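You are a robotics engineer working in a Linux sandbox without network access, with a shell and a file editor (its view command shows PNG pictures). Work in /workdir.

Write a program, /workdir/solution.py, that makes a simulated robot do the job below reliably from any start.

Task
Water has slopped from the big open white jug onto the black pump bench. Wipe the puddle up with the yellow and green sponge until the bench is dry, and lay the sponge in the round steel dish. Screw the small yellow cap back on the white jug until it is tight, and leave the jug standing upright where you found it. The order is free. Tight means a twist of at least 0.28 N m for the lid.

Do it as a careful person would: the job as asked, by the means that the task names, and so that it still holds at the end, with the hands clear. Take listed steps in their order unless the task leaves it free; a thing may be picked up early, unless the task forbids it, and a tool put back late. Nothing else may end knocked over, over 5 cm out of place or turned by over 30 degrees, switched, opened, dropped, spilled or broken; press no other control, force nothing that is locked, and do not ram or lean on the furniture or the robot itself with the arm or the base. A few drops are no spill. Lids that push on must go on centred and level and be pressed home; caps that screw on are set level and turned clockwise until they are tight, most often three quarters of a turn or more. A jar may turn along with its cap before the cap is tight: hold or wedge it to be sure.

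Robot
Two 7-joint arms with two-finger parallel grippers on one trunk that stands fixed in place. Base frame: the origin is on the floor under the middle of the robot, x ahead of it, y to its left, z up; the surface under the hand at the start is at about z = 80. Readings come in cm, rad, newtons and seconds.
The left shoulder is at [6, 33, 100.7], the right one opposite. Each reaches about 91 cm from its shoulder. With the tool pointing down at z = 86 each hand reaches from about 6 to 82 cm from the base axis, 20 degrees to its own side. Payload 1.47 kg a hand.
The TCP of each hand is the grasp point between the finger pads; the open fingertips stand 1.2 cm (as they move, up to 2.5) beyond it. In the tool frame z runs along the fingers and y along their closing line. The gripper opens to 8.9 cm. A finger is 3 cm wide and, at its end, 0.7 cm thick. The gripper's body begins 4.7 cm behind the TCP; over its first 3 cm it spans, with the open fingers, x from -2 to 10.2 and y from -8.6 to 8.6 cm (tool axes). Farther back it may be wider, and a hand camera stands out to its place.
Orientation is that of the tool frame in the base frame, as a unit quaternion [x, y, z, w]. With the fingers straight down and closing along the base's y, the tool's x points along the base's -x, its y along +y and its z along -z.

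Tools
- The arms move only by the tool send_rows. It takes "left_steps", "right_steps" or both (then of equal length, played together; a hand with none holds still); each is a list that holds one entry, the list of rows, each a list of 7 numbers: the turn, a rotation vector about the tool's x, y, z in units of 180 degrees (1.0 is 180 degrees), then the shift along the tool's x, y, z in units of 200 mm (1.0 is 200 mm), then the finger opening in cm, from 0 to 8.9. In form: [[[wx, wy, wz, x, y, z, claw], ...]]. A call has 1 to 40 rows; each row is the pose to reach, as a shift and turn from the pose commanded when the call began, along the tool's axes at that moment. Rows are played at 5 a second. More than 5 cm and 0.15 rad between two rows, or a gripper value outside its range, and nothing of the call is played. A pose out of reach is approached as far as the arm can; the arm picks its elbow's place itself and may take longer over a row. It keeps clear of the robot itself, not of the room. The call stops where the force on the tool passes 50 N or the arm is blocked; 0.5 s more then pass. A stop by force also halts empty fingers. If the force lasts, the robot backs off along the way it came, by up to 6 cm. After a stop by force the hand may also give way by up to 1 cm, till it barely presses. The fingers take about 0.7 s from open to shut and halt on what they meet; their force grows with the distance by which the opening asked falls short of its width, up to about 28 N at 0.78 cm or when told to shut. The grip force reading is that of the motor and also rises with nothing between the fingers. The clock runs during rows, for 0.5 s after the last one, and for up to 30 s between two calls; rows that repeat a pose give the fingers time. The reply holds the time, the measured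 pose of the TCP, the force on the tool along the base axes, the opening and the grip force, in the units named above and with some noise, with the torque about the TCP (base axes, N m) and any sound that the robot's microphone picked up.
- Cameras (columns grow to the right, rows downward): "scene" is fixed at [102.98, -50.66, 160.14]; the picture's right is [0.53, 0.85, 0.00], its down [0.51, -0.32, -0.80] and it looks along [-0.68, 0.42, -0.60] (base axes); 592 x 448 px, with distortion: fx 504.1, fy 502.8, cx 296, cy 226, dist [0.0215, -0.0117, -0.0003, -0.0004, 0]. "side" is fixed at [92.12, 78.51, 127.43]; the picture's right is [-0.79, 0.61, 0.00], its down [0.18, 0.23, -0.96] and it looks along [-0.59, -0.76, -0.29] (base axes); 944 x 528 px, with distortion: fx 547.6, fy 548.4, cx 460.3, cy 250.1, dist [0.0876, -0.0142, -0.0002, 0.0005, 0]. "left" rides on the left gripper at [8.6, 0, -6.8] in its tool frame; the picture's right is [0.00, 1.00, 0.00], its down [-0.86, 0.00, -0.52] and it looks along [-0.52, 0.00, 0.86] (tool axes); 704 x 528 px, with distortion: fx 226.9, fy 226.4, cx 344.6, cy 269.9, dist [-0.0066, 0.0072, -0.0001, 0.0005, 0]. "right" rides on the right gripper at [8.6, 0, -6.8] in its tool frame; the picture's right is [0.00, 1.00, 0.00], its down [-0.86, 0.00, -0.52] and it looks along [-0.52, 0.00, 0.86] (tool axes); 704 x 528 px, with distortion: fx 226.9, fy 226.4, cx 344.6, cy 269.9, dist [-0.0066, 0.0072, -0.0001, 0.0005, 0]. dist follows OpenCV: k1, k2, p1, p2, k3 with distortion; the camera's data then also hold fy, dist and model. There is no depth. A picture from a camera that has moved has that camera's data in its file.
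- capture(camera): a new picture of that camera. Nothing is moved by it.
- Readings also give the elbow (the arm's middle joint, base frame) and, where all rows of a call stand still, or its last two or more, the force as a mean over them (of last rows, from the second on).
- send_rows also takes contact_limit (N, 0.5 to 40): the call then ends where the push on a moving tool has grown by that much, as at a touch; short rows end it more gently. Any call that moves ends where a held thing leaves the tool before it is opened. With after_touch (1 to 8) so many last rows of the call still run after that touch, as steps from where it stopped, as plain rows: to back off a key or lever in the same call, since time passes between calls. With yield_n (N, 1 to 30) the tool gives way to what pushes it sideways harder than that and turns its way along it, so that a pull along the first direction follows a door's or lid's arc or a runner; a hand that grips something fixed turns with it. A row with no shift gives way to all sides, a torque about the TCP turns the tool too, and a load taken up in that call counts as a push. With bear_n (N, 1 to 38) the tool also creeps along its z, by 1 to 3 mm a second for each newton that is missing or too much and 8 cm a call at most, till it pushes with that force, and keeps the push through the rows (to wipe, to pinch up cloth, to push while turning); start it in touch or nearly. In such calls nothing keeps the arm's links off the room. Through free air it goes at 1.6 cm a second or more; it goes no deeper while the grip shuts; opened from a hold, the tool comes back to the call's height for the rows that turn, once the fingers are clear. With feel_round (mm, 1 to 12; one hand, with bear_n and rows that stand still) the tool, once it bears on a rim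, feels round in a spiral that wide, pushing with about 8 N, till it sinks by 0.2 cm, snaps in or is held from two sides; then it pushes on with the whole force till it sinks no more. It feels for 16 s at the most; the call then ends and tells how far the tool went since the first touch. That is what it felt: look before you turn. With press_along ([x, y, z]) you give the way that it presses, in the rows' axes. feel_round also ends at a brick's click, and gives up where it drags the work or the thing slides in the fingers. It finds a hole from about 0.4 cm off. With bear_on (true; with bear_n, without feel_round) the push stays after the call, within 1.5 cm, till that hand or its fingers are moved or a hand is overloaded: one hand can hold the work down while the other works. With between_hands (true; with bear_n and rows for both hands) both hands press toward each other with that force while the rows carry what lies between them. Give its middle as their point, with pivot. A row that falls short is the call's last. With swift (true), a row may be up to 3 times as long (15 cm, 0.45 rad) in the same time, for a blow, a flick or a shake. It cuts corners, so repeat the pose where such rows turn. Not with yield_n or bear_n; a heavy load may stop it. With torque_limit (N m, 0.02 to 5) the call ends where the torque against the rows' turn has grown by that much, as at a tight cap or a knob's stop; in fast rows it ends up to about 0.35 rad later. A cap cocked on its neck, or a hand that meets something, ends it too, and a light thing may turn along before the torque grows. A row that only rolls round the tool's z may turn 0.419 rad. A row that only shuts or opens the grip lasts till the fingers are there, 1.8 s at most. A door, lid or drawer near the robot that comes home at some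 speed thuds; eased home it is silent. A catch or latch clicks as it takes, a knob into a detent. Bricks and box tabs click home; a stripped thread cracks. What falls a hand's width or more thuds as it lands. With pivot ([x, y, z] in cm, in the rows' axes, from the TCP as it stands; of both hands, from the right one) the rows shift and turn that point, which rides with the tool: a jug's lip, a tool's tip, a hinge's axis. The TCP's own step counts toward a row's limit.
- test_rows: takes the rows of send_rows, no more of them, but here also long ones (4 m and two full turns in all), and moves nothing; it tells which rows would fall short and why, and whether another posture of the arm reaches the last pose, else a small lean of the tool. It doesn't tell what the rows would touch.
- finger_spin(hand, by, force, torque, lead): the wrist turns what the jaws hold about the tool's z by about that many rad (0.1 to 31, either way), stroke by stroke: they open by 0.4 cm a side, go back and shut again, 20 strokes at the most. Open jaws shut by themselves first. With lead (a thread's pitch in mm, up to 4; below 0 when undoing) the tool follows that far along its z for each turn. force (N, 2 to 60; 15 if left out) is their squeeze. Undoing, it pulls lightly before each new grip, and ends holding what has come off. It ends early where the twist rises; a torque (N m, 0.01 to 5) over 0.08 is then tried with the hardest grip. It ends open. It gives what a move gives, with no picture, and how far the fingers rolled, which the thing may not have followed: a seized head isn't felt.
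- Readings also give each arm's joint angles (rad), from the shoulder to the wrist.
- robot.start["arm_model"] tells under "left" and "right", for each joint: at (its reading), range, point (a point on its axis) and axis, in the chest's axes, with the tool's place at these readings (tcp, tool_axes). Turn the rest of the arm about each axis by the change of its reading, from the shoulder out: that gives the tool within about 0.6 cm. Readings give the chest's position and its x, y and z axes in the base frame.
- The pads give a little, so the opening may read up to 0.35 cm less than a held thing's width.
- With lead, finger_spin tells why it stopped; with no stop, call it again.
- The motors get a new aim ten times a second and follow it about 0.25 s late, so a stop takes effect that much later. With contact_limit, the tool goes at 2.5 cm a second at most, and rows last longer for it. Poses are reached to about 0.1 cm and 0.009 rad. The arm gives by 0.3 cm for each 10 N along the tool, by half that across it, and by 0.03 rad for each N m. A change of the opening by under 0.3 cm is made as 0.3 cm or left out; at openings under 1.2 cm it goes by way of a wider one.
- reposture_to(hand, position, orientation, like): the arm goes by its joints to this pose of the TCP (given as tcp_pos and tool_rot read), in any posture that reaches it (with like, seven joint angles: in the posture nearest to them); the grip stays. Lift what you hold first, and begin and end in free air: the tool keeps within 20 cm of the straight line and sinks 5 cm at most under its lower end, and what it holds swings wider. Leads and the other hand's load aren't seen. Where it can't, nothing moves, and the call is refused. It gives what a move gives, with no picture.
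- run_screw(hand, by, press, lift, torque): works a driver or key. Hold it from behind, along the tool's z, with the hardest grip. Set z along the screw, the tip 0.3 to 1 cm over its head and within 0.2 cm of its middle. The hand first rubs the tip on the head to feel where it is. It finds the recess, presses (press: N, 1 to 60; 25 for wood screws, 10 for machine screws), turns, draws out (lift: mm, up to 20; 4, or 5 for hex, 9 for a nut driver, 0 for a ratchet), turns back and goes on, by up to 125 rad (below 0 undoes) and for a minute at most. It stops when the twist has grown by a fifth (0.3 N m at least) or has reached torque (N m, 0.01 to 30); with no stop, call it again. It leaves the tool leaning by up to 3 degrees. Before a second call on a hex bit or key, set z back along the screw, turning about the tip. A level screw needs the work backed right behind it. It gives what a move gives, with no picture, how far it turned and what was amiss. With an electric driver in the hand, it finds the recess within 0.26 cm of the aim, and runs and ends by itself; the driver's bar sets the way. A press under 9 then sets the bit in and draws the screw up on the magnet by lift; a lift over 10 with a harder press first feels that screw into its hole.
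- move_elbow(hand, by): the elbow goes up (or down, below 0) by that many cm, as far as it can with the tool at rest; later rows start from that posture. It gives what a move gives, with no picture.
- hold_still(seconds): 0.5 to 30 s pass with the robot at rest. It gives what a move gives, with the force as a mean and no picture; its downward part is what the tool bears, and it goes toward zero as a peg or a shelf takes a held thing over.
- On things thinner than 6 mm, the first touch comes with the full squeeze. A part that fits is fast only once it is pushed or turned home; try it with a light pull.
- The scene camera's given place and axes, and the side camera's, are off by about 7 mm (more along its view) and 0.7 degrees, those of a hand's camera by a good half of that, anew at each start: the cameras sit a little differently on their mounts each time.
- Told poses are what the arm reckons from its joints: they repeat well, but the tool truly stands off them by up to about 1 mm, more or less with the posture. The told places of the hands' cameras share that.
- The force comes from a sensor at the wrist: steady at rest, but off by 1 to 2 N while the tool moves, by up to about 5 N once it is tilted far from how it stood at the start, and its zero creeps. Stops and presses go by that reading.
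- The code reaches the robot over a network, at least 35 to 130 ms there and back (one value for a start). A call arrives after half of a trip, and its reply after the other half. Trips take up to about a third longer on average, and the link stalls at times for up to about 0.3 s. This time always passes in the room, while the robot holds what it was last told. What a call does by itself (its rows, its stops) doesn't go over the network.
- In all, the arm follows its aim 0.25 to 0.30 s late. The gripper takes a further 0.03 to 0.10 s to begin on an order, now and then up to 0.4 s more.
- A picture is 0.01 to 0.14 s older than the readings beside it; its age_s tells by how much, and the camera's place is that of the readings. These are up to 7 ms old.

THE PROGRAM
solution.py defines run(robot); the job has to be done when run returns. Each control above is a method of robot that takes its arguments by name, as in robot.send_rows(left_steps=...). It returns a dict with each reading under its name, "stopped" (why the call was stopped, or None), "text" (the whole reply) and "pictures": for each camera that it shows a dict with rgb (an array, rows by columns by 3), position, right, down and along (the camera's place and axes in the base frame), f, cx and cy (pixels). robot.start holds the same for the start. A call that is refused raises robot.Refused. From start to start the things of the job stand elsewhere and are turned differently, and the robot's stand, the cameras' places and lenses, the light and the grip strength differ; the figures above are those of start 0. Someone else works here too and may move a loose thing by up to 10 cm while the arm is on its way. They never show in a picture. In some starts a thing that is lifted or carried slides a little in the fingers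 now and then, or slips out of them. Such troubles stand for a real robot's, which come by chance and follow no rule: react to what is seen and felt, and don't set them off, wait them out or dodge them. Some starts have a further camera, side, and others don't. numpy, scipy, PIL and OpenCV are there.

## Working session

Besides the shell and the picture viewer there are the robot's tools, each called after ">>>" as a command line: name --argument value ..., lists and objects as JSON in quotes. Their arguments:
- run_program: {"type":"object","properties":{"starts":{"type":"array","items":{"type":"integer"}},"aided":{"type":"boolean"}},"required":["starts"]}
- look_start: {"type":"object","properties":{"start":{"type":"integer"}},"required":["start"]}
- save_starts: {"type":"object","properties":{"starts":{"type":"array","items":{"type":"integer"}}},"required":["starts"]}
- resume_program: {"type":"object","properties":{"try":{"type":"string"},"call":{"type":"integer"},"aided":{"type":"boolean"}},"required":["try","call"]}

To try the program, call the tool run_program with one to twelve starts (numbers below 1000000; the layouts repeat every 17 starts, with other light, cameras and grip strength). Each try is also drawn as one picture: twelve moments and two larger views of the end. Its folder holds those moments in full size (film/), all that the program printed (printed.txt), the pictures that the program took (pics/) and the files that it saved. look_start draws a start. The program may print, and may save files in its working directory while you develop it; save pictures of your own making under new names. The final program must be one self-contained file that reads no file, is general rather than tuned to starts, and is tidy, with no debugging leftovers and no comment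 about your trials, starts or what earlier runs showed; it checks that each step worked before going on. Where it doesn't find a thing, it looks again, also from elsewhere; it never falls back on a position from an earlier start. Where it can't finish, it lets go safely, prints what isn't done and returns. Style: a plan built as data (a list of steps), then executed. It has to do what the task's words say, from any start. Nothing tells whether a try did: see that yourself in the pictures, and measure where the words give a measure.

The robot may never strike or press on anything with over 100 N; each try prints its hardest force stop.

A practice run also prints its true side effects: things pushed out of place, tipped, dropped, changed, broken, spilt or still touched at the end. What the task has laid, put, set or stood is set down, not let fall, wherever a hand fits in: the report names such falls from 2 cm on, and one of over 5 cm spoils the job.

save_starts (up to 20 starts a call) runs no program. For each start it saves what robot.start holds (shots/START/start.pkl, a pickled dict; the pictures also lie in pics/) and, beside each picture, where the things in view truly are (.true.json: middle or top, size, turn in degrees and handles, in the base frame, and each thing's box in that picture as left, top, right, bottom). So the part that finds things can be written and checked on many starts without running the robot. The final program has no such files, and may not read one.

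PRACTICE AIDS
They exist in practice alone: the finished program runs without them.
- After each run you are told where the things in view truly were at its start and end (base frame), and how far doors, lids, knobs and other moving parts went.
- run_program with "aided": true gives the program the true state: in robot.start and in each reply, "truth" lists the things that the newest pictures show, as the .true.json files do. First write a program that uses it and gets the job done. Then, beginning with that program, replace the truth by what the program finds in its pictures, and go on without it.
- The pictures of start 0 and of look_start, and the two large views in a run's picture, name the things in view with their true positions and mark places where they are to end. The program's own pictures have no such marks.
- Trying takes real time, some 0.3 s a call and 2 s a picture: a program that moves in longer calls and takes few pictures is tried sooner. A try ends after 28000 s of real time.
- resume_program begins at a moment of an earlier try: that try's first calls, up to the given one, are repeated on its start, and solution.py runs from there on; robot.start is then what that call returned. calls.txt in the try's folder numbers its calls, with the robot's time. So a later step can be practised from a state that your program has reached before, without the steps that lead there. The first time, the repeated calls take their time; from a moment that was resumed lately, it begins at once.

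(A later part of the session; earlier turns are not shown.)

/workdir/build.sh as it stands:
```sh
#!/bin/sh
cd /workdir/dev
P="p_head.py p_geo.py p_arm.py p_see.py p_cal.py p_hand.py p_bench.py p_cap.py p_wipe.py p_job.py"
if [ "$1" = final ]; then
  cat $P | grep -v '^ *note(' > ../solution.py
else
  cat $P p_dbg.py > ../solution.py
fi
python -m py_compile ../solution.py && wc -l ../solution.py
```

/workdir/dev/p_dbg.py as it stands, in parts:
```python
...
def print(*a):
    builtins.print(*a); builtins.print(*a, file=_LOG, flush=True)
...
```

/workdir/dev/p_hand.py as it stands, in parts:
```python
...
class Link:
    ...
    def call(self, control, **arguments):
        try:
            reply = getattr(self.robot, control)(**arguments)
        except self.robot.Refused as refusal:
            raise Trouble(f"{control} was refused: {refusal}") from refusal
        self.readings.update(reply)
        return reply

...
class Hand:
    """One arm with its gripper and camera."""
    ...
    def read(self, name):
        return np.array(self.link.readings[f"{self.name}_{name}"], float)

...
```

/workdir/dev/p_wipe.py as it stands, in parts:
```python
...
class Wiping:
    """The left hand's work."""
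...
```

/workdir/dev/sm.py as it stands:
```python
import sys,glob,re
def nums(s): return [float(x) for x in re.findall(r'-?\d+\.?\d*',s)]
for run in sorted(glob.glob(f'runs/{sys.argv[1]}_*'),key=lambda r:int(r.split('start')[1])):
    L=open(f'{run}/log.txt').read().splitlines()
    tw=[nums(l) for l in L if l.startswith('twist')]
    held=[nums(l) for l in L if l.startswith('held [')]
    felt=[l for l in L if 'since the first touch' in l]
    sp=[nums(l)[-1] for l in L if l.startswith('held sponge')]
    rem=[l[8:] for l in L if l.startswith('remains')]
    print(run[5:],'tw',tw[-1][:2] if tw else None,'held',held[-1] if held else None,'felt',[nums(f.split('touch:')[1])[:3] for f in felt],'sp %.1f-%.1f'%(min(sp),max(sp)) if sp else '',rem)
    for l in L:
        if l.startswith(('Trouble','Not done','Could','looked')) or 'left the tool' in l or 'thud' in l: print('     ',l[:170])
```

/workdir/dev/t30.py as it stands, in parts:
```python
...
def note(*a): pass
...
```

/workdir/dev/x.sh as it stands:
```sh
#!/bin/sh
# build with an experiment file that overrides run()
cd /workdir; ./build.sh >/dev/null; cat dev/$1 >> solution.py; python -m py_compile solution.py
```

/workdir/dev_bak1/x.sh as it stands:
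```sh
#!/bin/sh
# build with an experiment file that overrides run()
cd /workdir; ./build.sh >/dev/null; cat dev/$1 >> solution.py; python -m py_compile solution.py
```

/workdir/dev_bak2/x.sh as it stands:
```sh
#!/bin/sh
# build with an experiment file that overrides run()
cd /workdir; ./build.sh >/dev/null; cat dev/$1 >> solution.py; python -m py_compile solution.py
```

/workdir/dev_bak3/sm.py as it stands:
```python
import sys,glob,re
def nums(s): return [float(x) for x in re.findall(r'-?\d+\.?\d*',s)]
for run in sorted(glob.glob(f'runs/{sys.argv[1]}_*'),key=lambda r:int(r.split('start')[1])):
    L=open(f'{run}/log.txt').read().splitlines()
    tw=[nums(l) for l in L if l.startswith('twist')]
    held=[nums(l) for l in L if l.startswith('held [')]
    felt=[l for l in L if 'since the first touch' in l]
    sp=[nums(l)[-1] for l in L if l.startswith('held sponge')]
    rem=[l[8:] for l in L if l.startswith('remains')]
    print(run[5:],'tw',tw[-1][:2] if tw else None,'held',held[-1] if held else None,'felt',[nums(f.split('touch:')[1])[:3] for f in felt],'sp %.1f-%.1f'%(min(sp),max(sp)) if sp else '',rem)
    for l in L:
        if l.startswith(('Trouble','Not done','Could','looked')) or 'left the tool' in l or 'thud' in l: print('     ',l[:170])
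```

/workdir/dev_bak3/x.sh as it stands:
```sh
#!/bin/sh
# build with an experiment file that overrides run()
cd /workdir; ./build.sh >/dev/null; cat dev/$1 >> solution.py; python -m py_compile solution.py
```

```bash
cd /workdir && python dev/sm.py 019; grep -h -E 'turning place|hollow|put down|^set' runs/019_start{4,8,11,2,16}/log.txt | cut -c1-160; cat runs/019_start13/log.txt | cut -c1-200; grep -v '^twist' runs/019_start4/log.txt | sed -n 20,70p | cut -c1-200
```

```text
019_start2 tw [4.57, 0.39] held [0.038, -0.013, -0.09, -0.014, 0.27] felt []  []
019_start4 tw [4.57, 0.4] held [-0.014, 0.057, -0.123, 0.007, 0.13] felt []  []
        [74] t=154.3 stopped in row 5 (right hand): the held thing left the tool
      Trouble while trying to pick up the cap: the right hand did not reach [56.5 -3.4 92. ]: stopped in row 5 (right hand): the held thing left the tool; the commanded pose is
      looked for cap [58.  -3.6]
019_start8 tw [4.64, 0.43] held [-0.178, 0.092, 0.164, 0.001, 0.135] felt [[-0.21, -0.05, -1.55]]  []
019_start11 tw [4.64, 0.48] held [-0.051, -0.242, 0.066, 0.021, 0.273] felt []  []
019_start13 tw None held None felt []  []
        [20] t=40.6 stopped in row 21 (right hand): the held thing left the tool heard: thud
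      Trouble (forced flip) the right hand did not reach [ 50.9 -14.9  84.9]: stopped in row 21 (right hand): the held thing left the tool; the commanded pose is now the measur
019_start16 tw [4.57, 0.39] held [-0.001, 0.162, 0.012, 0.011, 0.218] felt []  []
hollow 0.009
turning place [52.328 -1.378] 0.0 1.603 [60.328 -7.378]
put down 0.023
put down 0.209
put down 0.039
hollow 0.644
turning place [56.328 -3.378] -0.75 1.245 [60.328 -7.378]
put down -0.01
put down 0.229
put down 0.189
hollow 0.125
hollow 0.018
set [ 51.579 -30.112 105.303] [ 0.6 -0.3  0.2] [0.   0.03 0.  ]
hollow -0.043
turning place [53.689 -2.143] 0.25 0.559 [65.689 -2.143]
put down 0.04
put down 0.089
put down 0.029
hollow 0.556
turning place [53.689 -2.143] 0.25 1.077 [65.689 -2.143]
put down 0.01
put down 0.259
put down -0.031
hollow 0.066
set [ 53.088 -31.926 106.656] [-0.4  0.3  0.7] [-0.03 -0.05  0.  ]
set [ 53.085 -31.917 106.666] [-0.2  0.   0.8] [ 0.   -0.02 -0.01]
set [ 52.882 -31.98  105.105] [-0.4 -0.1  1.1] [-0.01 -0.03 -0.01]
hollow -0.01
turning place [42.512 -6.01 ] 0.0 1.8 [ 50.512 -12.01 ]
put down -0.03
put down -0.101
put down 0.029
hollow 0.635
turning place [44.512 -8.01 ] -0.25 1.781 [ 50.512 -12.01 ]
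put down -0.06
put down 0.129
put down 0.209
hollow 0.109
set [ 47.557 -56.261 105.204] [-0.2 -0.6  0.5] [ 0.03  0.02 -0.01]
hollow -0.034
turning place [42.067 -6.442] -0.5 1.465 [ 50.067 -12.442]
put down 0.03
put down -0.091
put down -0.071
hollow 0.569
turning place [42.067 -4.442] 0.0 1.774 [ 50.067 -12.442]
put down -0.23
put down 0.319
put down 0.059
hollow 0.081
set [ 43.678 -45.529 106.81 ] [ 0.2 -0.4 -0.3] [-0.02  0.    0.  ]
set [ 43.691 -45.625 105.3  ] [-0.5 -0.6  0.2] [ 0.21 -0.14  0.02]
hollow 0.032
turning place [38.53  -0.367] -0.25 1.586 [ 50.53  -12.367]
put down -0.018
put down 0.019
put down 0.089
hollow 0.656
turning place [46.53   5.633] 0.0 1.631 [ 50.53  -12.367]
put down 0.05
put down 0.259
put down 0.069
hollow 0.104
set [ 41.687 -38.972 105.288] [0.1 0.6 0.3] [-0.18  0.06 -0.03]
== measure the jug 0.0
  [3] pic right [46.55, -42.65, 116.28] ('sponge', [42.6, -7.2, 81.6], None, None) ('steel ', [48.0, 26.1, 82.1], 61.0, 0) ('water ', [44.7, -35.2, 93.4], -154.0, 0) ('lid', [52.0, -19.0, 81.1], 90.0,
mouth [ 44.78  -35.588] 0.912 2.008 0.903
  [5] pic right [44.24, -44.15, 116.31]
mouth [ 44.72  -35.566] 1.0 2.023 0.931
  [7] pic right [45.3, -26.98, 116.28]
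mouth [ 44.816 -34.935] 1.0 2.03 0.917
  [9] pic right [45.22, -26.32, 116.31]
mouth [ 44.842 -34.887] 1.0 2.031 0.931
jug [ 44.781 -35.227] 27.502
== pick up the cap 14.9
  [11] pic right [53.07, -18.14, 104.05]
cap [ 52.239 -19.406] 2.49 0.986
cap grasp [ 52.239 -19.182  82.948  -1.571  -0.15 ] 1.5 2.479
  [13] pic right [52.22, -19.11, 89.4]
mount right [-0.029 -0.323 -0.074  0.001 -0.005  0.012]
cap [ 52.063 -19.079] 2.46 1.0
hollow 0.007
width 4.72 28.7 [ 52.06 -18.79  82.98] [ 0.576  0.276 -0.236  2.121 -0.106  0.81  -1.154]
  [19] pic right [50.74, -6.83, 109.97] INHAND [0.05, -0.06, 1.87] 9
turning place [ 50.719 -14.903] -0.25 -1.355 [50.719 -6.903]
  [20] t=40.6 stopped in row 21 (right hand): the held thing left the tool heard: thud
Trouble (forced flip) the right hand did not reach [ 50.9 -14.9  84.9]: stopped in row 21 (right hand): the held thing left the tool; the commanded pose is now the measured one
  [20] t=44.4 stopped in row 10 (right hand): the force on the tool changed by as much as was asked
put down 0.023
width 4.76 28.0 [51.31 -2.12 82.84] [ 0.206  0.628  0.438  2.517  0.115 -1.018 -0.298]
  [28] t=61.6 stopped in row 9 (right hand): the force on the tool changed by as much as was asked
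put down 0.209
width 4.76 27.9 [50.61 -2.54 83.16] [ 0.045  0.661  0.623  2.543  0.176 -1.037 -0.431]
  [34] t=75.8 stopped in row 9 (right hand): the force on the tool changed by as much as was asked
put down 0.039
NOW THE PLAN
== pick up the cap 78.9
  [39] pic right [52.98, -0.97, 103.78] ('lid', [52.4, -1.3, 81.1], -126.0, 180)
cap [52.202 -1.523] 2.48 0.972
cap grasp [52.202 -1.523 82.75  -2.094  0.   ] 1.5 9.526
  [41] pic right [52.19, -1.48, 89.19]
mount right [ 0.148  0.148 -0.331 -0.001 -0.     0.003]
cap [52.28  -1.567] 2.445 1.0
hollow 0.644
width 4.72 27.7 [52.33 -1.56 82.73] [ 0.813  0.475 -0.243  1.841  0.148  0.845 -0.555]
== hold the cap open side down 92.3
  [47] pic right [60.26, -7.46, 109.95] INHAND [0.16, 0.06, 1.65] 180
turning place [56.328 -3.378] -0.75 1.245 [60.328 -7.378]
  [50] t=108.3 stopped in row 10 (right hand): the force on the tool changed by as much as was asked
put down -0.01
width 4.72 28.0 [55.04 -3.09 82.99] [ 1.908  1.117 -1.258  2.278 -0.356 -0.031  1.731]
  [58] t=124.7 stopped in row 9 (right hand): the force on the tool changed by as much as was asked
put down 0.229
width 4.76 28.1 [54.24 -2.87 83.08] [ 1.941  1.115 -1.26   2.295 -0.309 -0.012  1.703]
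  [64] t=138.6 stopped in row 9 (right hand): the force on the tool changed by as much as was asked
put down 0.189
== pick up the cap 141.9
  [68] pic right [57.11, -3.57, 103.85] ('lid', [56.6, -3.3, 81.1], 12.0, 0)
cap [56.485 -3.46 ] 2.462 1.0
cap grasp [56.485 -3.46  82.75  -2.967  0.   ] 1.5 8.193
  [70] pic right [56.45, -3.53, 89.17]
mount right [ 0.081  0.07  -0.421 -0.004  0.002  0.002]
cap [56.542 -3.451] 2.417 1.0
hollow 0.125
width 4.72 27.2 [56.54 -3.41 82.76] [ 0.709  0.546 -0.209  1.723  0.14   0.881  0.272]
  [74] t=154.3 stopped in row 5 (right hand): the held thing left the tool
Trouble while trying to pick up the cap: the right hand did not reach [56.5 -3.4 92. ]: stopped in row 5 (right hand): the held thing left the tool; the commanded pose is now the measured one.
== pick up the cap 156.0
  [77] pic scene None
  [79] pic left [37.95, 14.01, 123.97]
  [82] pic right [38.07, -22.0, 124.06]
looked for cap [58.  -3.6]
  [85] pic right [58.03, -3.67, 103.75] ('lid', [57.8, -3.7, 81.1], 27.0, 0)
cap [57.749 -3.767] 2.461 0.986
cap grasp [57.749 -3.767 82.75  -4.712  0.   ] 1.5 7.986
  [87] pic right [57.81, -3.73, 89.27]
mount right [ 0.068 -0.056 -0.471 -0.006  0.002  0.002]
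cap [57.739 -3.837] 2.411 1.0
```

```bash
cd /workdir && cat > dev/e10.py <<'E'

# experiment: the cap and the sponge each get away once, at a random moment of a carry; the plan has to cope
_rng = np.random.default_rng()
_drop = {"left": int(_rng.integers(3, 75)), "right": int(_rng.integers(3, 34))}
_send = Hand.send
def send(self, moves, **options):
    k = _drop[self.name]
    holding = self.opening == (0 if self.name == "right" else Wiping.SQUEEZE)
    if k is None or options or not holding or not np.any(moves):
        return _send(self, moves, **options)
    if k >= len(moves):
        _drop[self.name] = k - len(moves)
        return _send(self, moves, **options)
    _drop[self.name] = None
    wide = 5.6 if self.name == "right" else 7.5
    rows = [[*map(float, m), float(self.opening if i < k else wide)] for i, m in enumerate(moves[:k + 3])]
    self.link.call("send_rows", **{f"{self.name}_steps": [rows]})
    note("DROPPED at", self.name, self.place)
    self.link.call("send_rows", **{f"{self.name}_steps": [[[0, 0, 0, 0, 0, 0, wide]] * 4]})
    _send(self, np.zeros((5, 6)))
    return "the held thing left the tool (emulated)"
Hand.send = send
E
sh dev/x.sh e10.py
```

```text
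(no output)
```

>>> run_program --starts '[34,35,36,38,39,40,41,42,43,44]' --aided true

```text
start 34: the program ran to its end; ended at 185 s after 113 calls; force stops 0; side effects: none; picture: runs/020_start34/film.png
truly, at the start (base frame, cm): sponge middle [30.9, 7.8, 81.6]; steel parts dish middle [48.6, 39.5, 82.1], turned -147.0 degrees; water jug middle [49.3, -43.8, 93.4], turned 4.0 degrees; test valve lever middle [56.6, 6.5, 84.5], turned to 0.0 degrees (shut 0.0, open 90.0)
truly, at the end (base frame, cm): sponge middle [48.8, 39.7, 83.0]; steel parts dish middle [48.6, 39.5, 82.1], turned -147.0 degrees; water jug middle [49.3, -43.8, 93.4], turned 4.0 degrees; lid middle [49.3, -43.8, 106.1], turned 166.0 degrees
truly, parts that move: test valve lever turns from 0 (shut) to 90 (open) degrees: 0 at the start, 0 to 0 on the way, 0 at the end; pump outlet clamp screw turns from 0 (shut) to 720 (open) degrees: 630 at the start, 630 to 630 on the way, 630 at the end; gauge coupler first cam lever turns from 0 (shut) to 125 (open) degrees: 0 at the start, 0 to 0 on the way, 0 at the end; gauge coupler second cam lever turns from 0 (shut) to 125 (open) degrees: 0 at the start, 0 to 0 on the way, 0 at the end; spare clamp screw turns from 0 (shut) to 720 (open) degrees: 0 at the start, 0 to 0 on the way, 0 at the end; dust cap second cam lever turns from 0 (shut) to 125 (open) degrees: -0 at the start, -0 to -0 on the way, -0 at the end; dust cap first cam lever turns from 0 (shut) to 125 (open) degrees: -0 at the start, -0 to -0 on the way, -0 at the end; gauge needle turns from 0 (shut) to 270 (open) degrees: 0 at the start, 0 to 0 on the way, 0 at the end
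Trouble while trying to wipe the bench dry: the left hand did not reach [43.2 14.6 87.2]: the held thing left the tool (emulated).
The jug is capped, the bench dry and the sponge in the dish.

start 35: the program ran to its end; ended at 151 s after 89 calls; force stops 0; side effects: none; picture: runs/020_start35/film.png
truly, at the start (base frame, cm): sponge middle [42.3, -4.6, 81.6]; steel parts dish middle [54.4, 29.1, 82.1], turned 110.0 degrees; water jug middle [47.0, -31.3, 93.4], turned -166.0 degrees
truly, at the end (base frame, cm): sponge middle [54.9, 29.2, 83.0]; steel parts dish middle [54.4, 29.1, 82.1], turned 110.0 degrees; water jug middle [47.0, -31.3, 93.4], turned -166.0 degrees; lid middle [47.0, -31.3, 106.1], turned -179.0 degrees
truly, parts that move: pump outlet clamp screw turns from 0 (shut) to 720 (open) degrees: 630 at the start, 630 to 630 on the way, 630 at the end; gauge coupler first cam lever turns from 0 (shut) to 125 (open) degrees: 0 at the start, 0 to 0 on the way, 0 at the end; gauge coupler second cam lever turns from 0 (shut) to 125 (open) degrees: 0 at the start, 0 to 0 on the way, 0 at the end; test valve lever turns from 0 (shut) to 90 (open) degrees: 0 at the start, 0 to 0 on the way, 0 at the end; spare clamp screw turns from 0 (shut) to 720 (open) degrees: 0 at the start, 0 to 0 on the way, 0 at the end; dust cap second cam lever turns from 0 (shut) to 125 (open) degrees: -0 at the start, -0 to -0 on the way, -0 at the end; dust cap first cam lever turns from 0 (shut) to 125 (open) degrees: -0 at the start, -0 to -0 on the way, -0 at the end; gauge needle turns from 0 (shut) to 270 (open) degrees: 0 at the start, 0 to 0 on the way, 0 at the end
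The jug is capped, the bench dry and the sponge in the dish.

start 36: the program ran to its end; ended at 156 s after 90 calls; force stops 0; side effects: none; picture: runs/020_start36/film.png
truly, at the start (base frame, cm): sponge middle [43.0, -18.6, 81.6]; steel parts dish middle [53.1, 29.5, 82.1], turned -129.0 degrees; water jug middle [43.7, -45.7, 93.4], turned 52.0 degrees; test valve lever middle [61.6, -3.5, 84.5], turned to 0.0 degrees (shut 0.0, open 90.0); dust cap second cam lever middle [59.9, 9.8, 81.8], turned to -0.0 degrees (shut 0.0, open 125.0); dust cap middle [62.5, 10.1, 81.8], turned -10.0 degrees
truly, at the end (base frame, cm): sponge middle [53.5, 29.5, 83.0]; steel parts dish middle [53.1, 29.5, 82.1], turned -129.0 degrees; water jug middle [43.7, -45.7, 93.4], turned 52.0 degrees; lid middle [43.7, -45.7, 106.1], turned -175.0 degrees
truly, parts that move: test valve lever turns from 0 (shut) to 90 (open) degrees: 0 at the start, 0 to 0 on the way, 0 at the end; dust cap second cam lever turns from 0 (shut) to 125 (open) degrees: -0 at the start, -0 to -0 on the way, -0 at the end; pump outlet clamp screw turns from 0 (shut) to 720 (open) degrees: 630 at the start, 630 to 630 on the way, 630 at the end; gauge coupler first cam lever turns from 0 (shut) to 125 (open) degrees: 0 at the start, 0 to 0 on the way, 0 at the end; gauge coupler second cam lever turns from 0 (shut) to 125 (open) degrees: 0 at the start, 0 to 0 on the way, 0 at the end; spare clamp screw turns from 0 (shut) to 720 (open) degrees: 0 at the start, 0 to 0 on the way, 0 at the end; spare clamp screw turns from 0 (shut) to 720 (open) degrees: 0 at the start, 0 to 0 on the way, 0 at the end; gauge needle turns from 0 (shut) to 270 (open) degrees: 0 at the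 start, 0 to 0 on the way, 0 at the end
The jug is capped, the bench dry and the sponge in the dish.

start 38: the program ran to its end; ended at 286 s after 161 calls; force stops 0; side effects: sponge was dropped, not set down; sponge was let fall 11 cm into its place; picture: runs/020_start38/film.png
truly, at the start (base frame, cm): sponge middle [53.3, -14.2, 81.6]; steel parts dish middle [55.4, 41.7, 82.1], turned 131.0 degrees; water jug middle [51.7, -30.0, 93.4], turned -10.0 degrees
truly, at the end (base frame, cm): sponge middle [64.4, 12.7, 82.7]; steel parts dish middle [55.4, 41.7, 82.1], turned 131.0 degrees; water jug middle [51.7, -30.0, 93.4], turned -10.0 degrees; lid middle [51.7, -30.0, 106.1], turned -167.0 degrees
truly, parts that move: pump outlet clamp screw turns from 0 (shut) to 720 (open) degrees: 630 at the start, 630 to 630 on the way, 630 at the end; gauge coupler first cam lever turns from 0 (shut) to 125 (open) degrees: 0 at the start, 0 to 0 on the way, 0 at the end; test valve lever turns from 0 (shut) to 90 (open) degrees: 0 at the start, 0 to 0 on the way, 0 at the end; gauge coupler second cam lever turns from 0 (shut) to 125 (open) degrees: 0 at the start, 0 to 0 on the way, 0 at the end; spare clamp screw turns from 0 (shut) to 720 (open) degrees: 0 at the start, 0 to 0 on the way, 0 at the end; spare clamp screw turns from 0 (shut) to 720 (open) degrees: 0 at the start, 0 to 0 on the way, 0 at the end; dust cap second cam lever turns from 0 (shut) to 125 (open) degrees: -0 at the start, -0 to -0 on the way, 0 at the end; dust cap first cam lever turns from 0 (shut) to 125 (open) degrees: -0 at the start, -0 to -0 on the way, 0 at the end
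Trouble while trying to lay the sponge in the dish: the left hand did not reach [ 61.4  46.1 102. ]: the held thing left the tool (emulated).
Trouble while trying to pick up the sponge: the sponge is not to be seen where it was.
Trouble while trying to pick up the sponge: the sponge is not to be seen where it was.
Trouble while trying to pick up the sponge: the sponge is not to be seen where it was.
Trouble while trying to pick up the sponge: the sponge is not to be seen where it was.
Trouble while trying to pick up the sponge: the sponge is not to be seen where it was.
Trouble while trying to pick up the sponge: the sponge is not to be seen where it was.
Trouble while trying to pick up the sponge: the sponge is not to be seen where it was.
Not done: lay the sponge in the dish.

start 39: the program ran to its end; ended at 257 s after 155 calls; force stops 0; side effects: sponge was dropped, not set down; sponge was let fall 7 cm into its place; picture: runs/020_start39/film.png
truly, at the start (base frame, cm): sponge middle [51.8, -8.2, 81.6]; steel parts dish middle [47.2, 36.3, 82.1], turned 143.0 degrees; water jug middle [45.0, -51.0, 93.4], turned 160.0 degrees
truly, at the end (base frame, cm): sponge middle [47.3, 36.6, 83.0]; steel parts dish middle [47.2, 36.3, 82.1], turned 143.0 degrees; water jug middle [45.0, -51.0, 93.4], turned 160.0 degrees; lid middle [45.0, -51.0, 106.1], turned -161.0 degrees
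truly, parts that move: pump outlet clamp screw turns from 0 (shut) to 720 (open) degrees: 630 at the start, 630 to 630 on the way, 630 at the end; gauge coupler first cam lever turns from 0 (shut) to 125 (open) degrees: 0 at the start, 0 to 0 on the way, 0 at the end; gauge coupler second cam lever turns from 0 (shut) to 125 (open) degrees: 0 at the start, 0 to 0 on the way, 0 at the end; test valve lever turns from 0 (shut) to 90 (open) degrees: 0 at the start, 0 to 0 on the way, 0 at the end; dust cap second cam lever turns from 0 (shut) to 125 (open) degrees: -0 at the start, -0 to -0 on the way, -0 at the end; dust cap first cam lever turns from 0 (shut) to 125 (open) degrees: -0 at the start, -0 to -0 on the way, -0 at the end; gauge needle turns from 0 (shut) to 270 (open) degrees: 0 at the start, 0 to 0 on the way, 0 at the end; spare clamp screw turns from 0 (shut) to 720 (open) degrees: 0 at the start, 0 to 0 on the way, 0 at the end
Trouble while trying to pick up the cap: the right hand did not reach [ 52.1 -19.   92. ]: the held thing left the tool (emulated).
The fingers are empty: the right hand did not reach [ 45.1 -51.  111.8]: stopped in row 12 (right hand): the held thing left the tool; the commanded pose is now the measured one.
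Trouble while trying to set the cap on the neck: the cap is not on the neck.
Trouble while trying to lay the sponge in the dish: the left hand did not reach [47.5 36.6 88.9]: the held thing left the tool (emulated).
The jug is capped, the bench dry and the sponge in the dish.

start 40: the program ran to its end; ended at 193 s after 119 calls; force stops 0; side effects: sponge was dropped, not set down; sponge was let fall 7 cm into its place; picture: runs/020_start40/film.png
truly, at the start (base frame, cm): sponge middle [32.1, -17.9, 81.6]; steel parts dish middle [49.0, 28.9, 82.1], turned -40.0 degrees; water jug middle [42.0, -39.3, 93.4], turned 117.0 degrees; test valve lever middle [56.6, -3.5, 84.5], turned to 0.0 degrees (shut 0.0, open 90.0); dust cap second cam lever middle [54.9, 9.8, 81.8], turned to -0.0 degrees (shut 0.0, open 125.0); dust cap middle [57.5, 10.1, 81.8], turned -10.0 degrees; battery plug middle [63.5, 23.8, 89.3], turned 90.0 degrees; gauge coupler middle [58.2, -6.0, 82.7], turned -177.0 degrees; dust cap first cam lever middle [59.9, 8.9, 81.8], turned to -0.0 degrees (shut 0.0, open 125.0); gauge coupler first cam lever middle [56.0, -10.9, 81.8], turned to 0.0 degrees (shut 0.0, open 125.0)
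truly, at the end (base frame, cm): sponge middle [49.3, 29.1, 83.0]; steel parts dish middle [49.0, 28.9, 82.1], turned -40.0 degrees; water jug middle [42.0, -39.3, 93.4], turned 117.0 degrees; lid middle [42.0, -39.3, 106.1], turned -169.0 degrees
truly, parts that move: test valve lever turns from 0 (shut) to 90 (open) degrees: 0 at the start, 0 to 0 on the way, 0 at the end; dust cap second cam lever turns from 0 (shut) to 125 (open) degrees: -0 at the start, -0 to -0 on the way, -0 at the end; dust cap first cam lever turns from 0 (shut) to 125 (open) degrees: -0 at the start, -0 to -0 on the way, -0 at the end; gauge coupler first cam lever turns from 0 (shut) to 125 (open) degrees: 0 at the start, 0 to 0 on the way, 0 at the end; pump outlet clamp screw turns from 0 (shut) to 720 (open) degrees: 630 at the start, 630 to 630 on the way, 630 at the end; gauge coupler second cam lever turns from 0 (shut) to 125 (open) degrees: 0 at the start, 0 to 0 on the way, 0 at the end; spare clamp screw turns from 0 (shut) to 720 (open) degrees: 0 at the start, 0 to 0 on the way, 0 at the end; spare clamp screw turns from 0 (shut) to 720 (open) degrees: 0 at the start, 0 to 0 on the way, 0 at the end
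Trouble while trying to lay the sponge in the dish: the left hand did not reach [49.4 29.1 88.9]: the held thing left the tool (emulated).
The jug is capped, the bench dry and the sponge in the dish.

start 41: the program ran to its end; ended at 307 s after 168 calls; force stops 0; side effects: sponge was dropped, not set down; sponge was let fall 13 cm into its place; picture: runs/020_start41/film.png
truly, at the start (base frame, cm): sponge middle [56.1, -6.0, 81.6]; steel parts dish middle [60.2, 32.1, 82.1], turned -38.0 degrees; water jug middle [47.0, -44.3, 93.4], turned 132.0 degrees
truly, at the end (base frame, cm): sponge middle [60.5, 32.2, 83.0]; steel parts dish middle [60.2, 32.1, 82.1], turned -38.0 degrees; water jug middle [47.0, -44.2, 93.4], turned 131.0 degrees; lid middle [47.0, -44.2, 106.1], turned -5.0 degrees
truly, parts that move: pump outlet clamp screw turns from 0 (shut) to 720 (open) degrees: 630 at the start, 630 to 630 on the way, 630 at the end; gauge coupler first cam lever turns from 0 (shut) to 125 (open) degrees: 0 at the start, 0 to 0 on the way, 0 at the end; gauge coupler second cam lever turns from 0 (shut) to 125 (open) degrees: 0 at the start, 0 to 0 on the way, 0 at the end; test valve lever turns from 0 (shut) to 90 (open) degrees: 0 at the start, 0 to 0 on the way, 0 at the end; spare clamp screw turns from 0 (shut) to 720 (open) degrees: 0 at the start, 0 to 0 on the way, 0 at the end; spare clamp screw turns from 0 (shut) to 720 (open) degrees: 0 at the start, 0 to 0 on the way, 0 at the end; dust cap second cam lever turns from 0 (shut) to 125 (open) degrees: -0 at the start, -0 to -0 on the way, -0 at the end; gauge needle turns from 0 (shut) to 270 (open) degrees: 0 at the start, 0 to 0 on the way, 0 at the end
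The fingers are empty: the right hand did not reach [ 47.1 -44.3 111.9]: the held thing left the tool (emulated).
Trouble while trying to set the cap on the neck: the cap is not on the neck.
Trouble while trying to lay the sponge in the dish: the left hand did not reach [ 66.5  35.9 102. ]: the held thing left the tool (emulated).
The jug is capped, the bench dry and the sponge in the dish.

start 42: the program ran to its end; ended at 212 s after 118 calls; force stops 0; side effects: none; picture: runs/020_start42/film.png
truly, at the start (base frame, cm): sponge middle [66.4, -3.5, 81.6]; steel parts dish middle [63.9, 45.4, 82.1], turned -20.0 degrees; water jug middle [53.1, -31.8, 93.4], turned -92.0 degrees
truly, at the end (base frame, cm): sponge middle [63.9, 45.8, 83.0]; steel parts dish middle [63.9, 45.4, 82.1], turned -20.0 degrees; water jug middle [53.1, -31.8, 93.4], turned -92.0 degrees; lid middle [53.1, -31.8, 106.1], turned -165.0 degrees
truly, parts that move: gauge coupler first cam lever turns from 0 (shut) to 125 (open) degrees: 0 at the start, 0 to 0 on the way, 0 at the end; gauge coupler second cam lever turns from 0 (shut) to 125 (open) degrees: 0 at the start, 0 to 0 on the way, 0 at the end; test valve lever turns from 0 (shut) to 90 (open) degrees: 0 at the start, 0 to 0 on the way, 0 at the end; spare clamp screw turns from 0 (shut) to 720 (open) degrees: 0 at the start, 0 to 0 on the way, 0 at the end; pump outlet clamp screw turns from 0 (shut) to 720 (open) degrees: 630 at the start, 630 to 630 on the way, 630 at the end; spare clamp screw turns from 0 (shut) to 720 (open) degrees: 0 at the start, 0 to 0 on the way, 0 at the end; dust cap second cam lever turns from 0 (shut) to 125 (open) degrees: -0 at the start, -0 to -0 on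 the way, -0 at the end; gauge needle turns from 0 (shut) to 270 (open) degrees: 0 at the start, 0 to 0 on the way, 0 at the end
Trouble while trying to pick up the sponge: the left hand did not reach [65.6  0.6 92. ]: the held thing left the tool (emulated).
The jug is capped, the bench dry and the sponge in the dish.

start 43: the program ran to its end; ended at 269 s after 167 calls; force stops 0; side effects: sponge was dropped, not set down; sponge was let fall 12 cm into its place; picture: runs/020_start43/film.png
truly, at the start (base frame, cm): sponge middle [58.4, -7.1, 81.6]; steel parts dish middle [45.1, 27.5, 82.1], turned 104.0 degrees; water jug middle [49.0, -49.6, 93.4], turned -152.0 degrees; test valve lever middle [66.6, 1.5, 84.5], turned to 0.0 degrees (shut 0.0, open 90.0)
truly, at the end (base frame, cm): sponge middle [47.8, 28.8, 84.5]; steel parts dish middle [45.1, 27.5, 82.1], turned 104.0 degrees; water jug middle [49.0, -49.6, 93.4], turned -152.0 degrees; lid middle [49.0, -49.6, 106.1], turned 170.0 degrees
truly, parts that move: test valve lever turns from 0 (shut) to 90 (open) degrees: 0 at the start, 0 to 0 on the way, 0 at the end; pump outlet clamp screw turns from 0 (shut) to 720 (open) degrees: 630 at the start, 630 to 630 on the way, 630 at the end; gauge coupler first cam lever turns from 0 (shut) to 125 (open) degrees: 0 at the start, 0 to 0 on the way, 0 at the end; gauge coupler second cam lever turns from 0 (shut) to 125 (open) degrees: 0 at the start, 0 to 0 on the way, 0 at the end; spare clamp screw turns from 0 (shut) to 720 (open) degrees: 0 at the start, 0 to 0 on the way, 0 at the end; dust cap second cam lever turns from 0 (shut) to 125 (open) degrees: -0 at the start, -0 to -0 on the way, -0 at the end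; dust cap first cam lever turns from 0 (shut) to 125 (open) degrees: -0 at the start, -0 to -0 on the way, -0 at the end; gauge needle turns from 0 (shut) to 270 (open) degrees: 0 at the start, 0 to 0 on the way, 0 at the end
Trouble while trying to lay the sponge in the dish: the left hand did not reach [45.  27.7 93. ]: the held thing left the tool (emulated).
Trouble while trying to pick up the sponge: the sponge is not to be seen where it was.
Trouble while trying to pick up the sponge: the sponge is not to be seen where it was.
Trouble while trying to pick up the sponge: the sponge is not to be seen where it was.
Trouble while trying to pick up the sponge: the sponge is not to be seen where it was.
Trouble while trying to pick up the sponge: the sponge is not to be seen where it was.
Trouble while trying to pick up the sponge: the sponge is not to be seen where it was.
Trouble while trying to pick up the sponge: the sponge is not to be seen where it was.
Not done: lay the sponge in the dish.

start 44: the program ran to its end; ended at 248 s after 146 calls; force stops 0; side effects: none; picture: runs/020_start44/film.png
truly, at the start (base frame, cm): sponge middle [51.4, -8.3, 81.6]; steel parts dish middle [42.2, 50.6, 82.1], turned -171.0 degrees; water jug middle [48.1, -50.6, 93.4], turned 25.0 degrees
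truly, at the end (base frame, cm): sponge middle [42.3, 51.0, 83.0]; steel parts dish middle [42.2, 50.6, 82.1], turned -171.0 degrees; water jug middle [48.1, -50.6, 93.4], turned 25.0 degrees; lid middle [48.1, -50.6, 106.1], turned -177.0 degrees
truly, parts that move: pump outlet clamp screw turns from 0 (shut) to 720 (open) degrees: 630 at the start, 630 to 630 on the way, 630 at the end; gauge coupler first cam lever turns from 0 (shut) to 125 (open) degrees: 0 at the start, 0 to 0 on the way, 0 at the end; gauge coupler second cam lever turns from 0 (shut) to 125 (open) degrees: 0 at the start, 0 to 0 on the way, 0 at the end; test valve lever turns from 0 (shut) to 90 (open) degrees: 0 at the start, 0 to 0 on the way, 0 at the end; spare clamp screw turns from 0 (shut) to 720 (open) degrees: 0 at the start, 0 to 0 on the way, 0 at the end; dust cap second cam lever turns from 0 (shut) to 125 (open) degrees: -0 at the start, -0 to -0 on the way, -0 at the end; dust cap first cam lever turns from 0 (shut) to 125 (open) degrees: -0 at the start, -0 to -0 on the way, -0 at the end; gauge needle turns from 0 (shut) to 270 (open) degrees: 0 at the start, 0 to 0 on the way, 0 at the end
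The fingers are empty: the right hand did not reach [ 48.2 -50.6 111.9]: the held thing left the tool (emulated).
Trouble while trying to set the cap on the neck: the cap is not on the neck.
Trouble while trying to wipe the bench dry: the left hand did not reach [55.8  4.7 96. ]: the held thing left the tool (emulated).
The jug is capped, the bench dry and the sponge in the dish.
```

```bash
cd /workdir && for s in 38 43 41; do echo == $s; grep -v -E '^twist|^wipe' runs/020_start$s/log.txt | sed -n '/DROPPED at left/,$p' | cut -c1-200 | head -40; done; ls runs/020_start38/pics | tail -30
```

```text
== 38
DROPPED at left [64.25 19.62 97.9 ]
Trouble while trying to lay the sponge in the dish: the left hand did not reach [ 61.4  46.1 102. ]: the held thing left the tool (emulated).
  [83] pic left [64.26, 19.64, 105.9] ('sponge', [64.4, 12.7, 82.7], None, None)
held sponge 0.0
== pick up the sponge 144.4
  [85] pic scene None
  [87] pic left [38.03, 13.93, 123.96]
  [90] pic right [37.97, -21.97, 123.99]
looked for sponge [64.8 12.4]
  [93] pic left [64.92, 12.48, 103.82]
sponge [64.531 12.876] [10.332  6.949] 14.036
Trouble while trying to pick up the sponge: the sponge is not to be seen where it was.
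== pick up the sponge 163.4
  [96] pic scene None
  [98] pic left [46.04, 42.06, 118.03]
  [101] pic right [46.02, -64.0, 119.12]
looked for sponge [64.4 11.6]
  [104] pic left [64.21, 11.36, 103.81]
sponge [64.56  12.999] [10.409  6.983] 13.392
Trouble while trying to pick up the sponge: the sponge is not to be seen where it was.
== pick up the sponge 182.3
  [107] pic scene None
  [109] pic left [52.12, 16.01, 114.11]
  [112] pic right [61.04, -38.01, 115.03]
looked for sponge [64.4 12. ]
  [115] pic left [64.49, 12.13, 103.84]
sponge [64.568 12.904] [10.368  6.985] 14.036
Trouble while trying to pick up the sponge: the sponge is not to be seen where it was.
== pick up the sponge 203.0
  [118] pic scene None
  [120] pic left [34.18, -4.0, 118.12]
  [123] pic right [31.96, -50.12, 118.07]
looked for sponge [64.8 12.4]
  [126] pic left [64.89, 12.45, 103.92]
sponge [64.571 12.868] [10.332  6.985] 14.036
Trouble while trying to pick up the sponge: the sponge is not to be seen where it was.
== pick up the sponge 222.9
  [129] pic scene None
  [131] pic left [37.99, 13.97, 124.03]
  [134] pic right [38.08, -21.98, 124.0]
== 43
DROPPED at left [45.04 27.62 93.05]
Trouble while trying to lay the sponge in the dish: the left hand did not reach [45.  27.7 93. ]: the held thing left the tool (emulated).
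  [89] pic left [45.05, 27.59, 101.04] ('sponge', [47.8, 28.8, 84.5], None, None)
held sponge [2.4 5.8]
== pick up the sponge 150.4
  [91] pic scene None
  [93] pic left [38.12, 14.02, 123.97]
  [96] pic right [37.98, -22.0, 123.96]
looked for sponge [48.4 30.4]
  [99] pic left [48.42, 30.45, 103.85]
sponge [47.999 28.89 ] [10.278  7.186] 21.801
Trouble while trying to pick up the sponge: the sponge is not to be seen where it was.
== pick up the sponge 166.6
  [102] pic scene None
  [104] pic left [46.02, 42.04, 117.88]
  [107] pic right [45.95, -64.12, 119.12]
looked for sponge [48.4 28.4]
  [110] pic left [48.35, 28.38, 103.74]
sponge [47.981 29.072] [10.418  7.186] 21.801
Trouble while trying to pick up the sponge: the sponge is not to be seen where it was.
== pick up the sponge 182.5
  [113] pic scene None
  [115] pic left [52.0, 16.02, 114.02]
  [118] pic right [60.97, -37.79, 115.0]
looked for sponge [48.  29.6]
  [121] pic left [48.02, 29.56, 103.85]
sponge [48.044 28.928] [10.39   7.186] 21.801
Trouble while trying to pick up the sponge: the sponge is not to be seen where it was.
== pick up the sponge 200.4
  [124] pic scene None
  [126] pic left [33.92, -4.03, 117.9]
  [129] pic right [31.97, -50.08, 117.99]
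looked for sponge [48.8 30.4]
  [132] pic left [48.85, 30.34, 103.86]
sponge [48.018 28.827] [10.172  7.167] 22.834
Trouble while trying to pick up the sponge: the sponge is not to be seen where it was.
== pick up the sponge 217.1
  [135] pic scene None
  [137] pic left [37.92, 13.95, 124.01]
  [140] pic right [37.94, -22.05, 124.03]
== 41
DROPPED at left [ 66.49  35.9  101.89]
Trouble while trying to lay the sponge in the dish: the left hand did not reach [ 66.5  35.9 102. ]: the held thing left the tool (emulated).
  [141] pic left [66.45, 35.91, 109.75] ('sponge', [46.7, 19.7, 81.6], None, None)
held sponge 0.0
== pick up the sponge 265.3
  [143] pic scene None
  [145] pic left [37.95, 13.94, 124.12]
  [148] pic right [37.93, -21.94, 124.01]
looked for sponge [47.2 19.6]
  [151] pic left [47.3, 19.66, 103.75]
sponge [46.722 19.636] [9.563 6.553] 38.047
  [153] pic left [46.68, 19.69, 90.25]
sponge [46.733 19.729] [9.656 6.604] 37.875
sponge grasp [46.733 19.729 83.2    0.661  0.   ] 46.428
width 4.88 7.2 [46.81 19.68 83.39] [ 0.278  0.077  0.038  2.375 -0.007  0.686 -2.162]
  [158] pic left [46.69, 19.81, 91.81] INHAND [0.06, -0.09, 2.11] None
held sponge [-2.2  4.8]
== lay the sponge in the dish 290.1
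  [160] pic left [65.75, 36.97, 101.89] INHAND [0.0, -0.08, 2.09] None
dish [60.044 32.066] 7.617 0.931
  [162] pic left [60.03, 32.01, 92.97] INHAND [-0.07, -0.04, 2.07] None
dish [60.097 32.083] 7.626 0.736
held sponge [-2.5  4.9]
  [164] t=299.9 stopped in row 13 (left hand): the force on the tool changed by as much as was asked
dish touch [60.54 32.23 85.01]
  [167] pic left [60.47, 32.25, 99.99] ('sponge', [60.5, 32.2, 83.0], None, None)
sponge [60.513 32.12 ] [9.638 6.555] 21.251
dish [60.077 32.081] 7.637 0.889
== draw the left hand back 303.5
The jug is capped, the bench dry and the sponge in the dish.
148_left.json
148_left.png
151_right.json
151_right.png
155_left.json
155_left.png
158_scene.json
158_scene.png
160_left.json
160_left.png
163_right.json
163_right.png
167_left.json
167_left.png
170_scene.json
170_scene.png
172_left.json
172_left.png
175_right.json
175_right.png
178_left.json
178_left.png
182_scene.json
182_scene.png
184_left.json
184_left.png
187_right.json
187_right.png
191_left.json
191_left.png
```

```bash
cd /workdir && for f in runs/0{0[5-9],1[0-9],20}_*/log.txt; do python - "$f" <<'E'
import sys,re
f=sys.argv[1]
try: L=open(f).read().splitlines()
except: sys.exit()
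a=[l.split('INHAND')[1].strip() for l in L if 'pic left' in l and 'INHAND' in l]
real=[l for l in L if 'left the tool' in l and 'emulated' not in l and l.startswith('  [')]
if a or real: print(f[5:-8],a[:1],a[-1:],[r[:70] for r in real])
E
done
```

```text
011_start5 [] [] ['  [16] t=36.5 stopped in row 15 (right hand): the held thing left the ']
015_start1 ['[0.12, -0.06, 2.11] None'] ['[0.1, -0.05, 2.1] None'] []
015_start13 ['[0.23, -0.02, 2.1] None'] ['[0.22, 0.05, 2.12] None'] []
015_start16 ['[0.01, -0.13, 2.19] None'] ['[-0.14, -0.12, 2.18] None'] []
015_start19 ['[0.32, 0.01, 2.24] None'] ['[0.27, 0.02, 2.16] None'] []
015_start20 ['[0.06, -0.02, 2.14] None'] ['[0.05, 0.08, 2.05] None'] []
015_start21 ['[0.1, -0.01, 2.23] None'] ['[0.15, 0.06, 2.22] None'] []
015_start24 ['[0.23, -0.03, 2.2] None'] ['[0.17, 0.03, 2.14] None'] []
015_start26 ['[0.12, 0.04, 2.13] None'] ['[0.22, 0.02, 2.09] None'] []
015_start27 ['[0.21, 0.06, 2.14] None'] ['[0.1, -0.03, 2.19] None'] []
015_start4 ['[0.25, -0.01, 2.12] None'] ['[0.15, -0.02, 2.12] None'] []
015_start5 ['[0.1, 0.06, 2.08] None'] ['[0.11, -0.01, 2.16] None'] ['  [14] t=33.7 stopped in row 10 (right hand): the held thing left the ']
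015_start6 ['[-0.11, -0.01, 2.12] None'] ['[0.01, -0.0, 2.11] None'] []
016_start12 ['[-0.1, -0.02, 2.17] None'] ['[-0.09, 0.03, 2.19] None'] []
016_start15 ['[0.22, 0.03, 2.11] None'] ['[0.23, -0.05, 2.24] None'] []
016_start17 ['[0.05, -0.0, 2.13] None'] ['[0.04, 0.03, 2.07] None'] []
016_start18 ['[0.21, 0.06, 2.17] None'] ['[0.17, -0.02, 2.14] None'] []
016_start22 ['[0.2, -0.04, 2.18] None'] ['[0.17, -0.02, 2.19] None'] []
016_start23 ['[0.12, 0.03, 2.26] None'] ['[0.1, 0.08, 2.23] None'] []
016_start25 ['[0.12, 0.05, 2.14] None'] ['[0.16, -0.0, 2.19] None'] []
016_start28 ['[-0.03, -0.05, 2.16] None'] ['[-0.05, 0.05, 2.15] None'] []
016_start29 ['[0.04, 0.01, 2.24] None'] ['[0.22, -0.04, 2.35] None'] []
016_start30 ['[-0.01, -0.03, 2.17] None'] ['[-0.03, -0.01, 2.18] None'] []
016_start31 ['[0.05, 0.06, 2.22] None'] ['[0.03, 0.07, 2.17] None'] []
016_start37 ['[-0.03, -0.05, 2.21] None'] ['[-0.13, -0.03, 2.25] None'] []
019_start13 [] [] ['  [20] t=40.6 stopped in row 21 (right hand): the held thing left the ']
019_start4 [] [] ['  [74] t=154.3 stopped in row 5 (right hand): the held thing left the ']
020_start34 ['[0.1, 0.04, 2.15] None'] ['[0.0, 0.04, 2.15] None'] []
020_start35 ['[0.02, 0.0, 2.27] None'] ['[0.07, 0.02, 2.23] None'] []
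020_start36 ['[0.01, 0.1, 2.22] None'] ['[-0.02, -0.07, 2.26] None'] []
020_start38 ['[0.01, 0.02, 2.23] None'] ['[0.02, -0.11, 2.3] None'] []
020_start39 ['[0.02, -0.01, 2.11] None'] ['[0.17, 0.06, 2.18] None'] ['  [33] t=63.6 stopped in row 12 (right hand): the held thing left the ']
020_start40 ['[0.16, -0.04, 2.17] None'] ['[0.07, 0.02, 2.14] None'] []
020_start41 ['[-0.05, 0.08, 2.09] None'] ['[-0.07, -0.04, 2.07] None'] []
020_start42 ['[0.22, 0.02, 2.18] None'] ['[0.1, -0.13, 2.18] None'] []
020_start43 ['[-0.05, -0.01, 2.24] None'] ['[-0.08, -0.02, 2.2] None'] []
020_start44 ['[0.06, -0.02, 2.18] None'] ['[-0.05, 0.0, 2.19] None'] []
```

```bash
cd /workdir && python - <<'E'
import glob,re,numpy as np
def nums(s): return [float(x) for x in re.findall(r'-?\d+\.?\d*(?:e-?\d+)?',s)]
rows=[]
for f in sorted(glob.glob('runs/01[5-6]_*/log.txt')+glob.glob('runs/020_*/log.txt')):
    z=None; tz=None
    for l in open(f):
        if 'pic left' in l: z=nums(l)[3]
        m=re.search(r"\('sponge', \[([^\]]*)\]",l)
        if m: t=nums(m.group(1))
        if l.startswith('sponge ['):
            n=nums(l); s=sorted(n[2:4])[::-1]
            rows.append([z,t[2],*s,n[0]-t[0],n[1]-t[1]])
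a=np.array(rows)
np.set_printoptions(precision=2,suppress=True)
for lo,hi,tz in ((85,95,81.6),(101,106,81.6),(98,101,83.0)):
    b=a[(a[:,0]>lo)&(a[:,0]<hi)&(np.abs(a[:,1]-tz)<.1)]
    print(lo,hi,len(b)); print(np.percentile(b,[0,10,50,90,100],axis=0))
    cam=b[:,0]+6.8-(tz+1.3); sc=(b[:,2]+b[:,3])/16.1
    print('floor err',np.percentile(cam*(1-1/sc),[0,10,50,90,100]))
print(a[(np.abs(a[:,1]-81.6)>.1)&(np.abs(a[:,1]-83)>.1)])
E
python - <<'E'
import sys; sys.path.insert(0,'/workdir/dev')
from PIL import Image
import glob
fs=[sorted(glob.glob(f'/workdir/runs/020_start{s}/pics/*_left.png'))[-1] for s in (38,43)]
im=Image.new('RGB',(1408,528))
for i,f in enumerate(fs): im.paste(Image.open(f),(704*i,0))
im.save('/workdir/dev/v.png')
E
```

```text
85 95 38
[[90.13 81.6   9.49  6.4  -0.26 -0.19]
 [90.19 81.6   9.54  6.46 -0.11 -0.08]
 [90.23 81.6   9.61  6.54 -0.01  0.08]
 [90.28 81.6   9.66  6.6   0.08  0.19]
 [90.32 81.6   9.71  6.64  0.11  0.32]]
floor err [-0.1  -0.05  0.03  0.14  0.18]
101 106 28
[[101.91  81.6    9.45   6.43  -0.07  -0.12]
 [103.73  81.6    9.49   6.48  -0.05  -0.07]
 [103.79  81.6    9.53   6.51   0.02   0.04]
 [103.87  81.6    9.57   6.56   0.12   0.13]
 [103.96  81.6    9.59   6.58   0.16   0.22]]
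floor err [-0.25 -0.22 -0.1  -0.01  0.11]
98 101 31
[[ 99.94  83.     9.51   6.44  -0.17  -0.19]
 [ 99.95  83.     9.53   6.45  -0.1   -0.09]
 [ 99.99  83.     9.55   6.49   0.04   0.09]
 [100.03  83.     9.59   6.52   0.11   0.17]
 [100.04  83.     9.64   6.55   0.13   0.34]]
floor err [-0.19 -0.16 -0.08  0.04  0.13]
[[103.82  82.7   10.33   6.95   0.13   0.18]
 [103.81  82.7   10.41   6.98   0.16   0.3 ]
 [103.84  82.7   10.37   6.99   0.17   0.2 ]
 [103.92  82.7   10.33   6.99   0.17   0.17]
 [103.7   82.7   10.34   6.96   0.15   0.17]
 [103.7   82.7   10.44   6.99   0.2    0.26]
 [103.75  82.7   10.39   6.98   0.17   0.21]
 [103.85  84.5   10.28   7.19   0.2    0.09]
 [103.74  84.5   10.42   7.19   0.18   0.27]
 [103.85  84.5   10.39   7.19   0.24   0.13]
 [103.86  84.5   10.17   7.17   0.22   0.03]
 [103.76  84.5   10.22   7.2    0.21  -0.02]
 [103.78  84.5   10.39   7.21   0.15   0.31]
 [103.78  84.5   10.34   7.19   0.2    0.1 ]]
```

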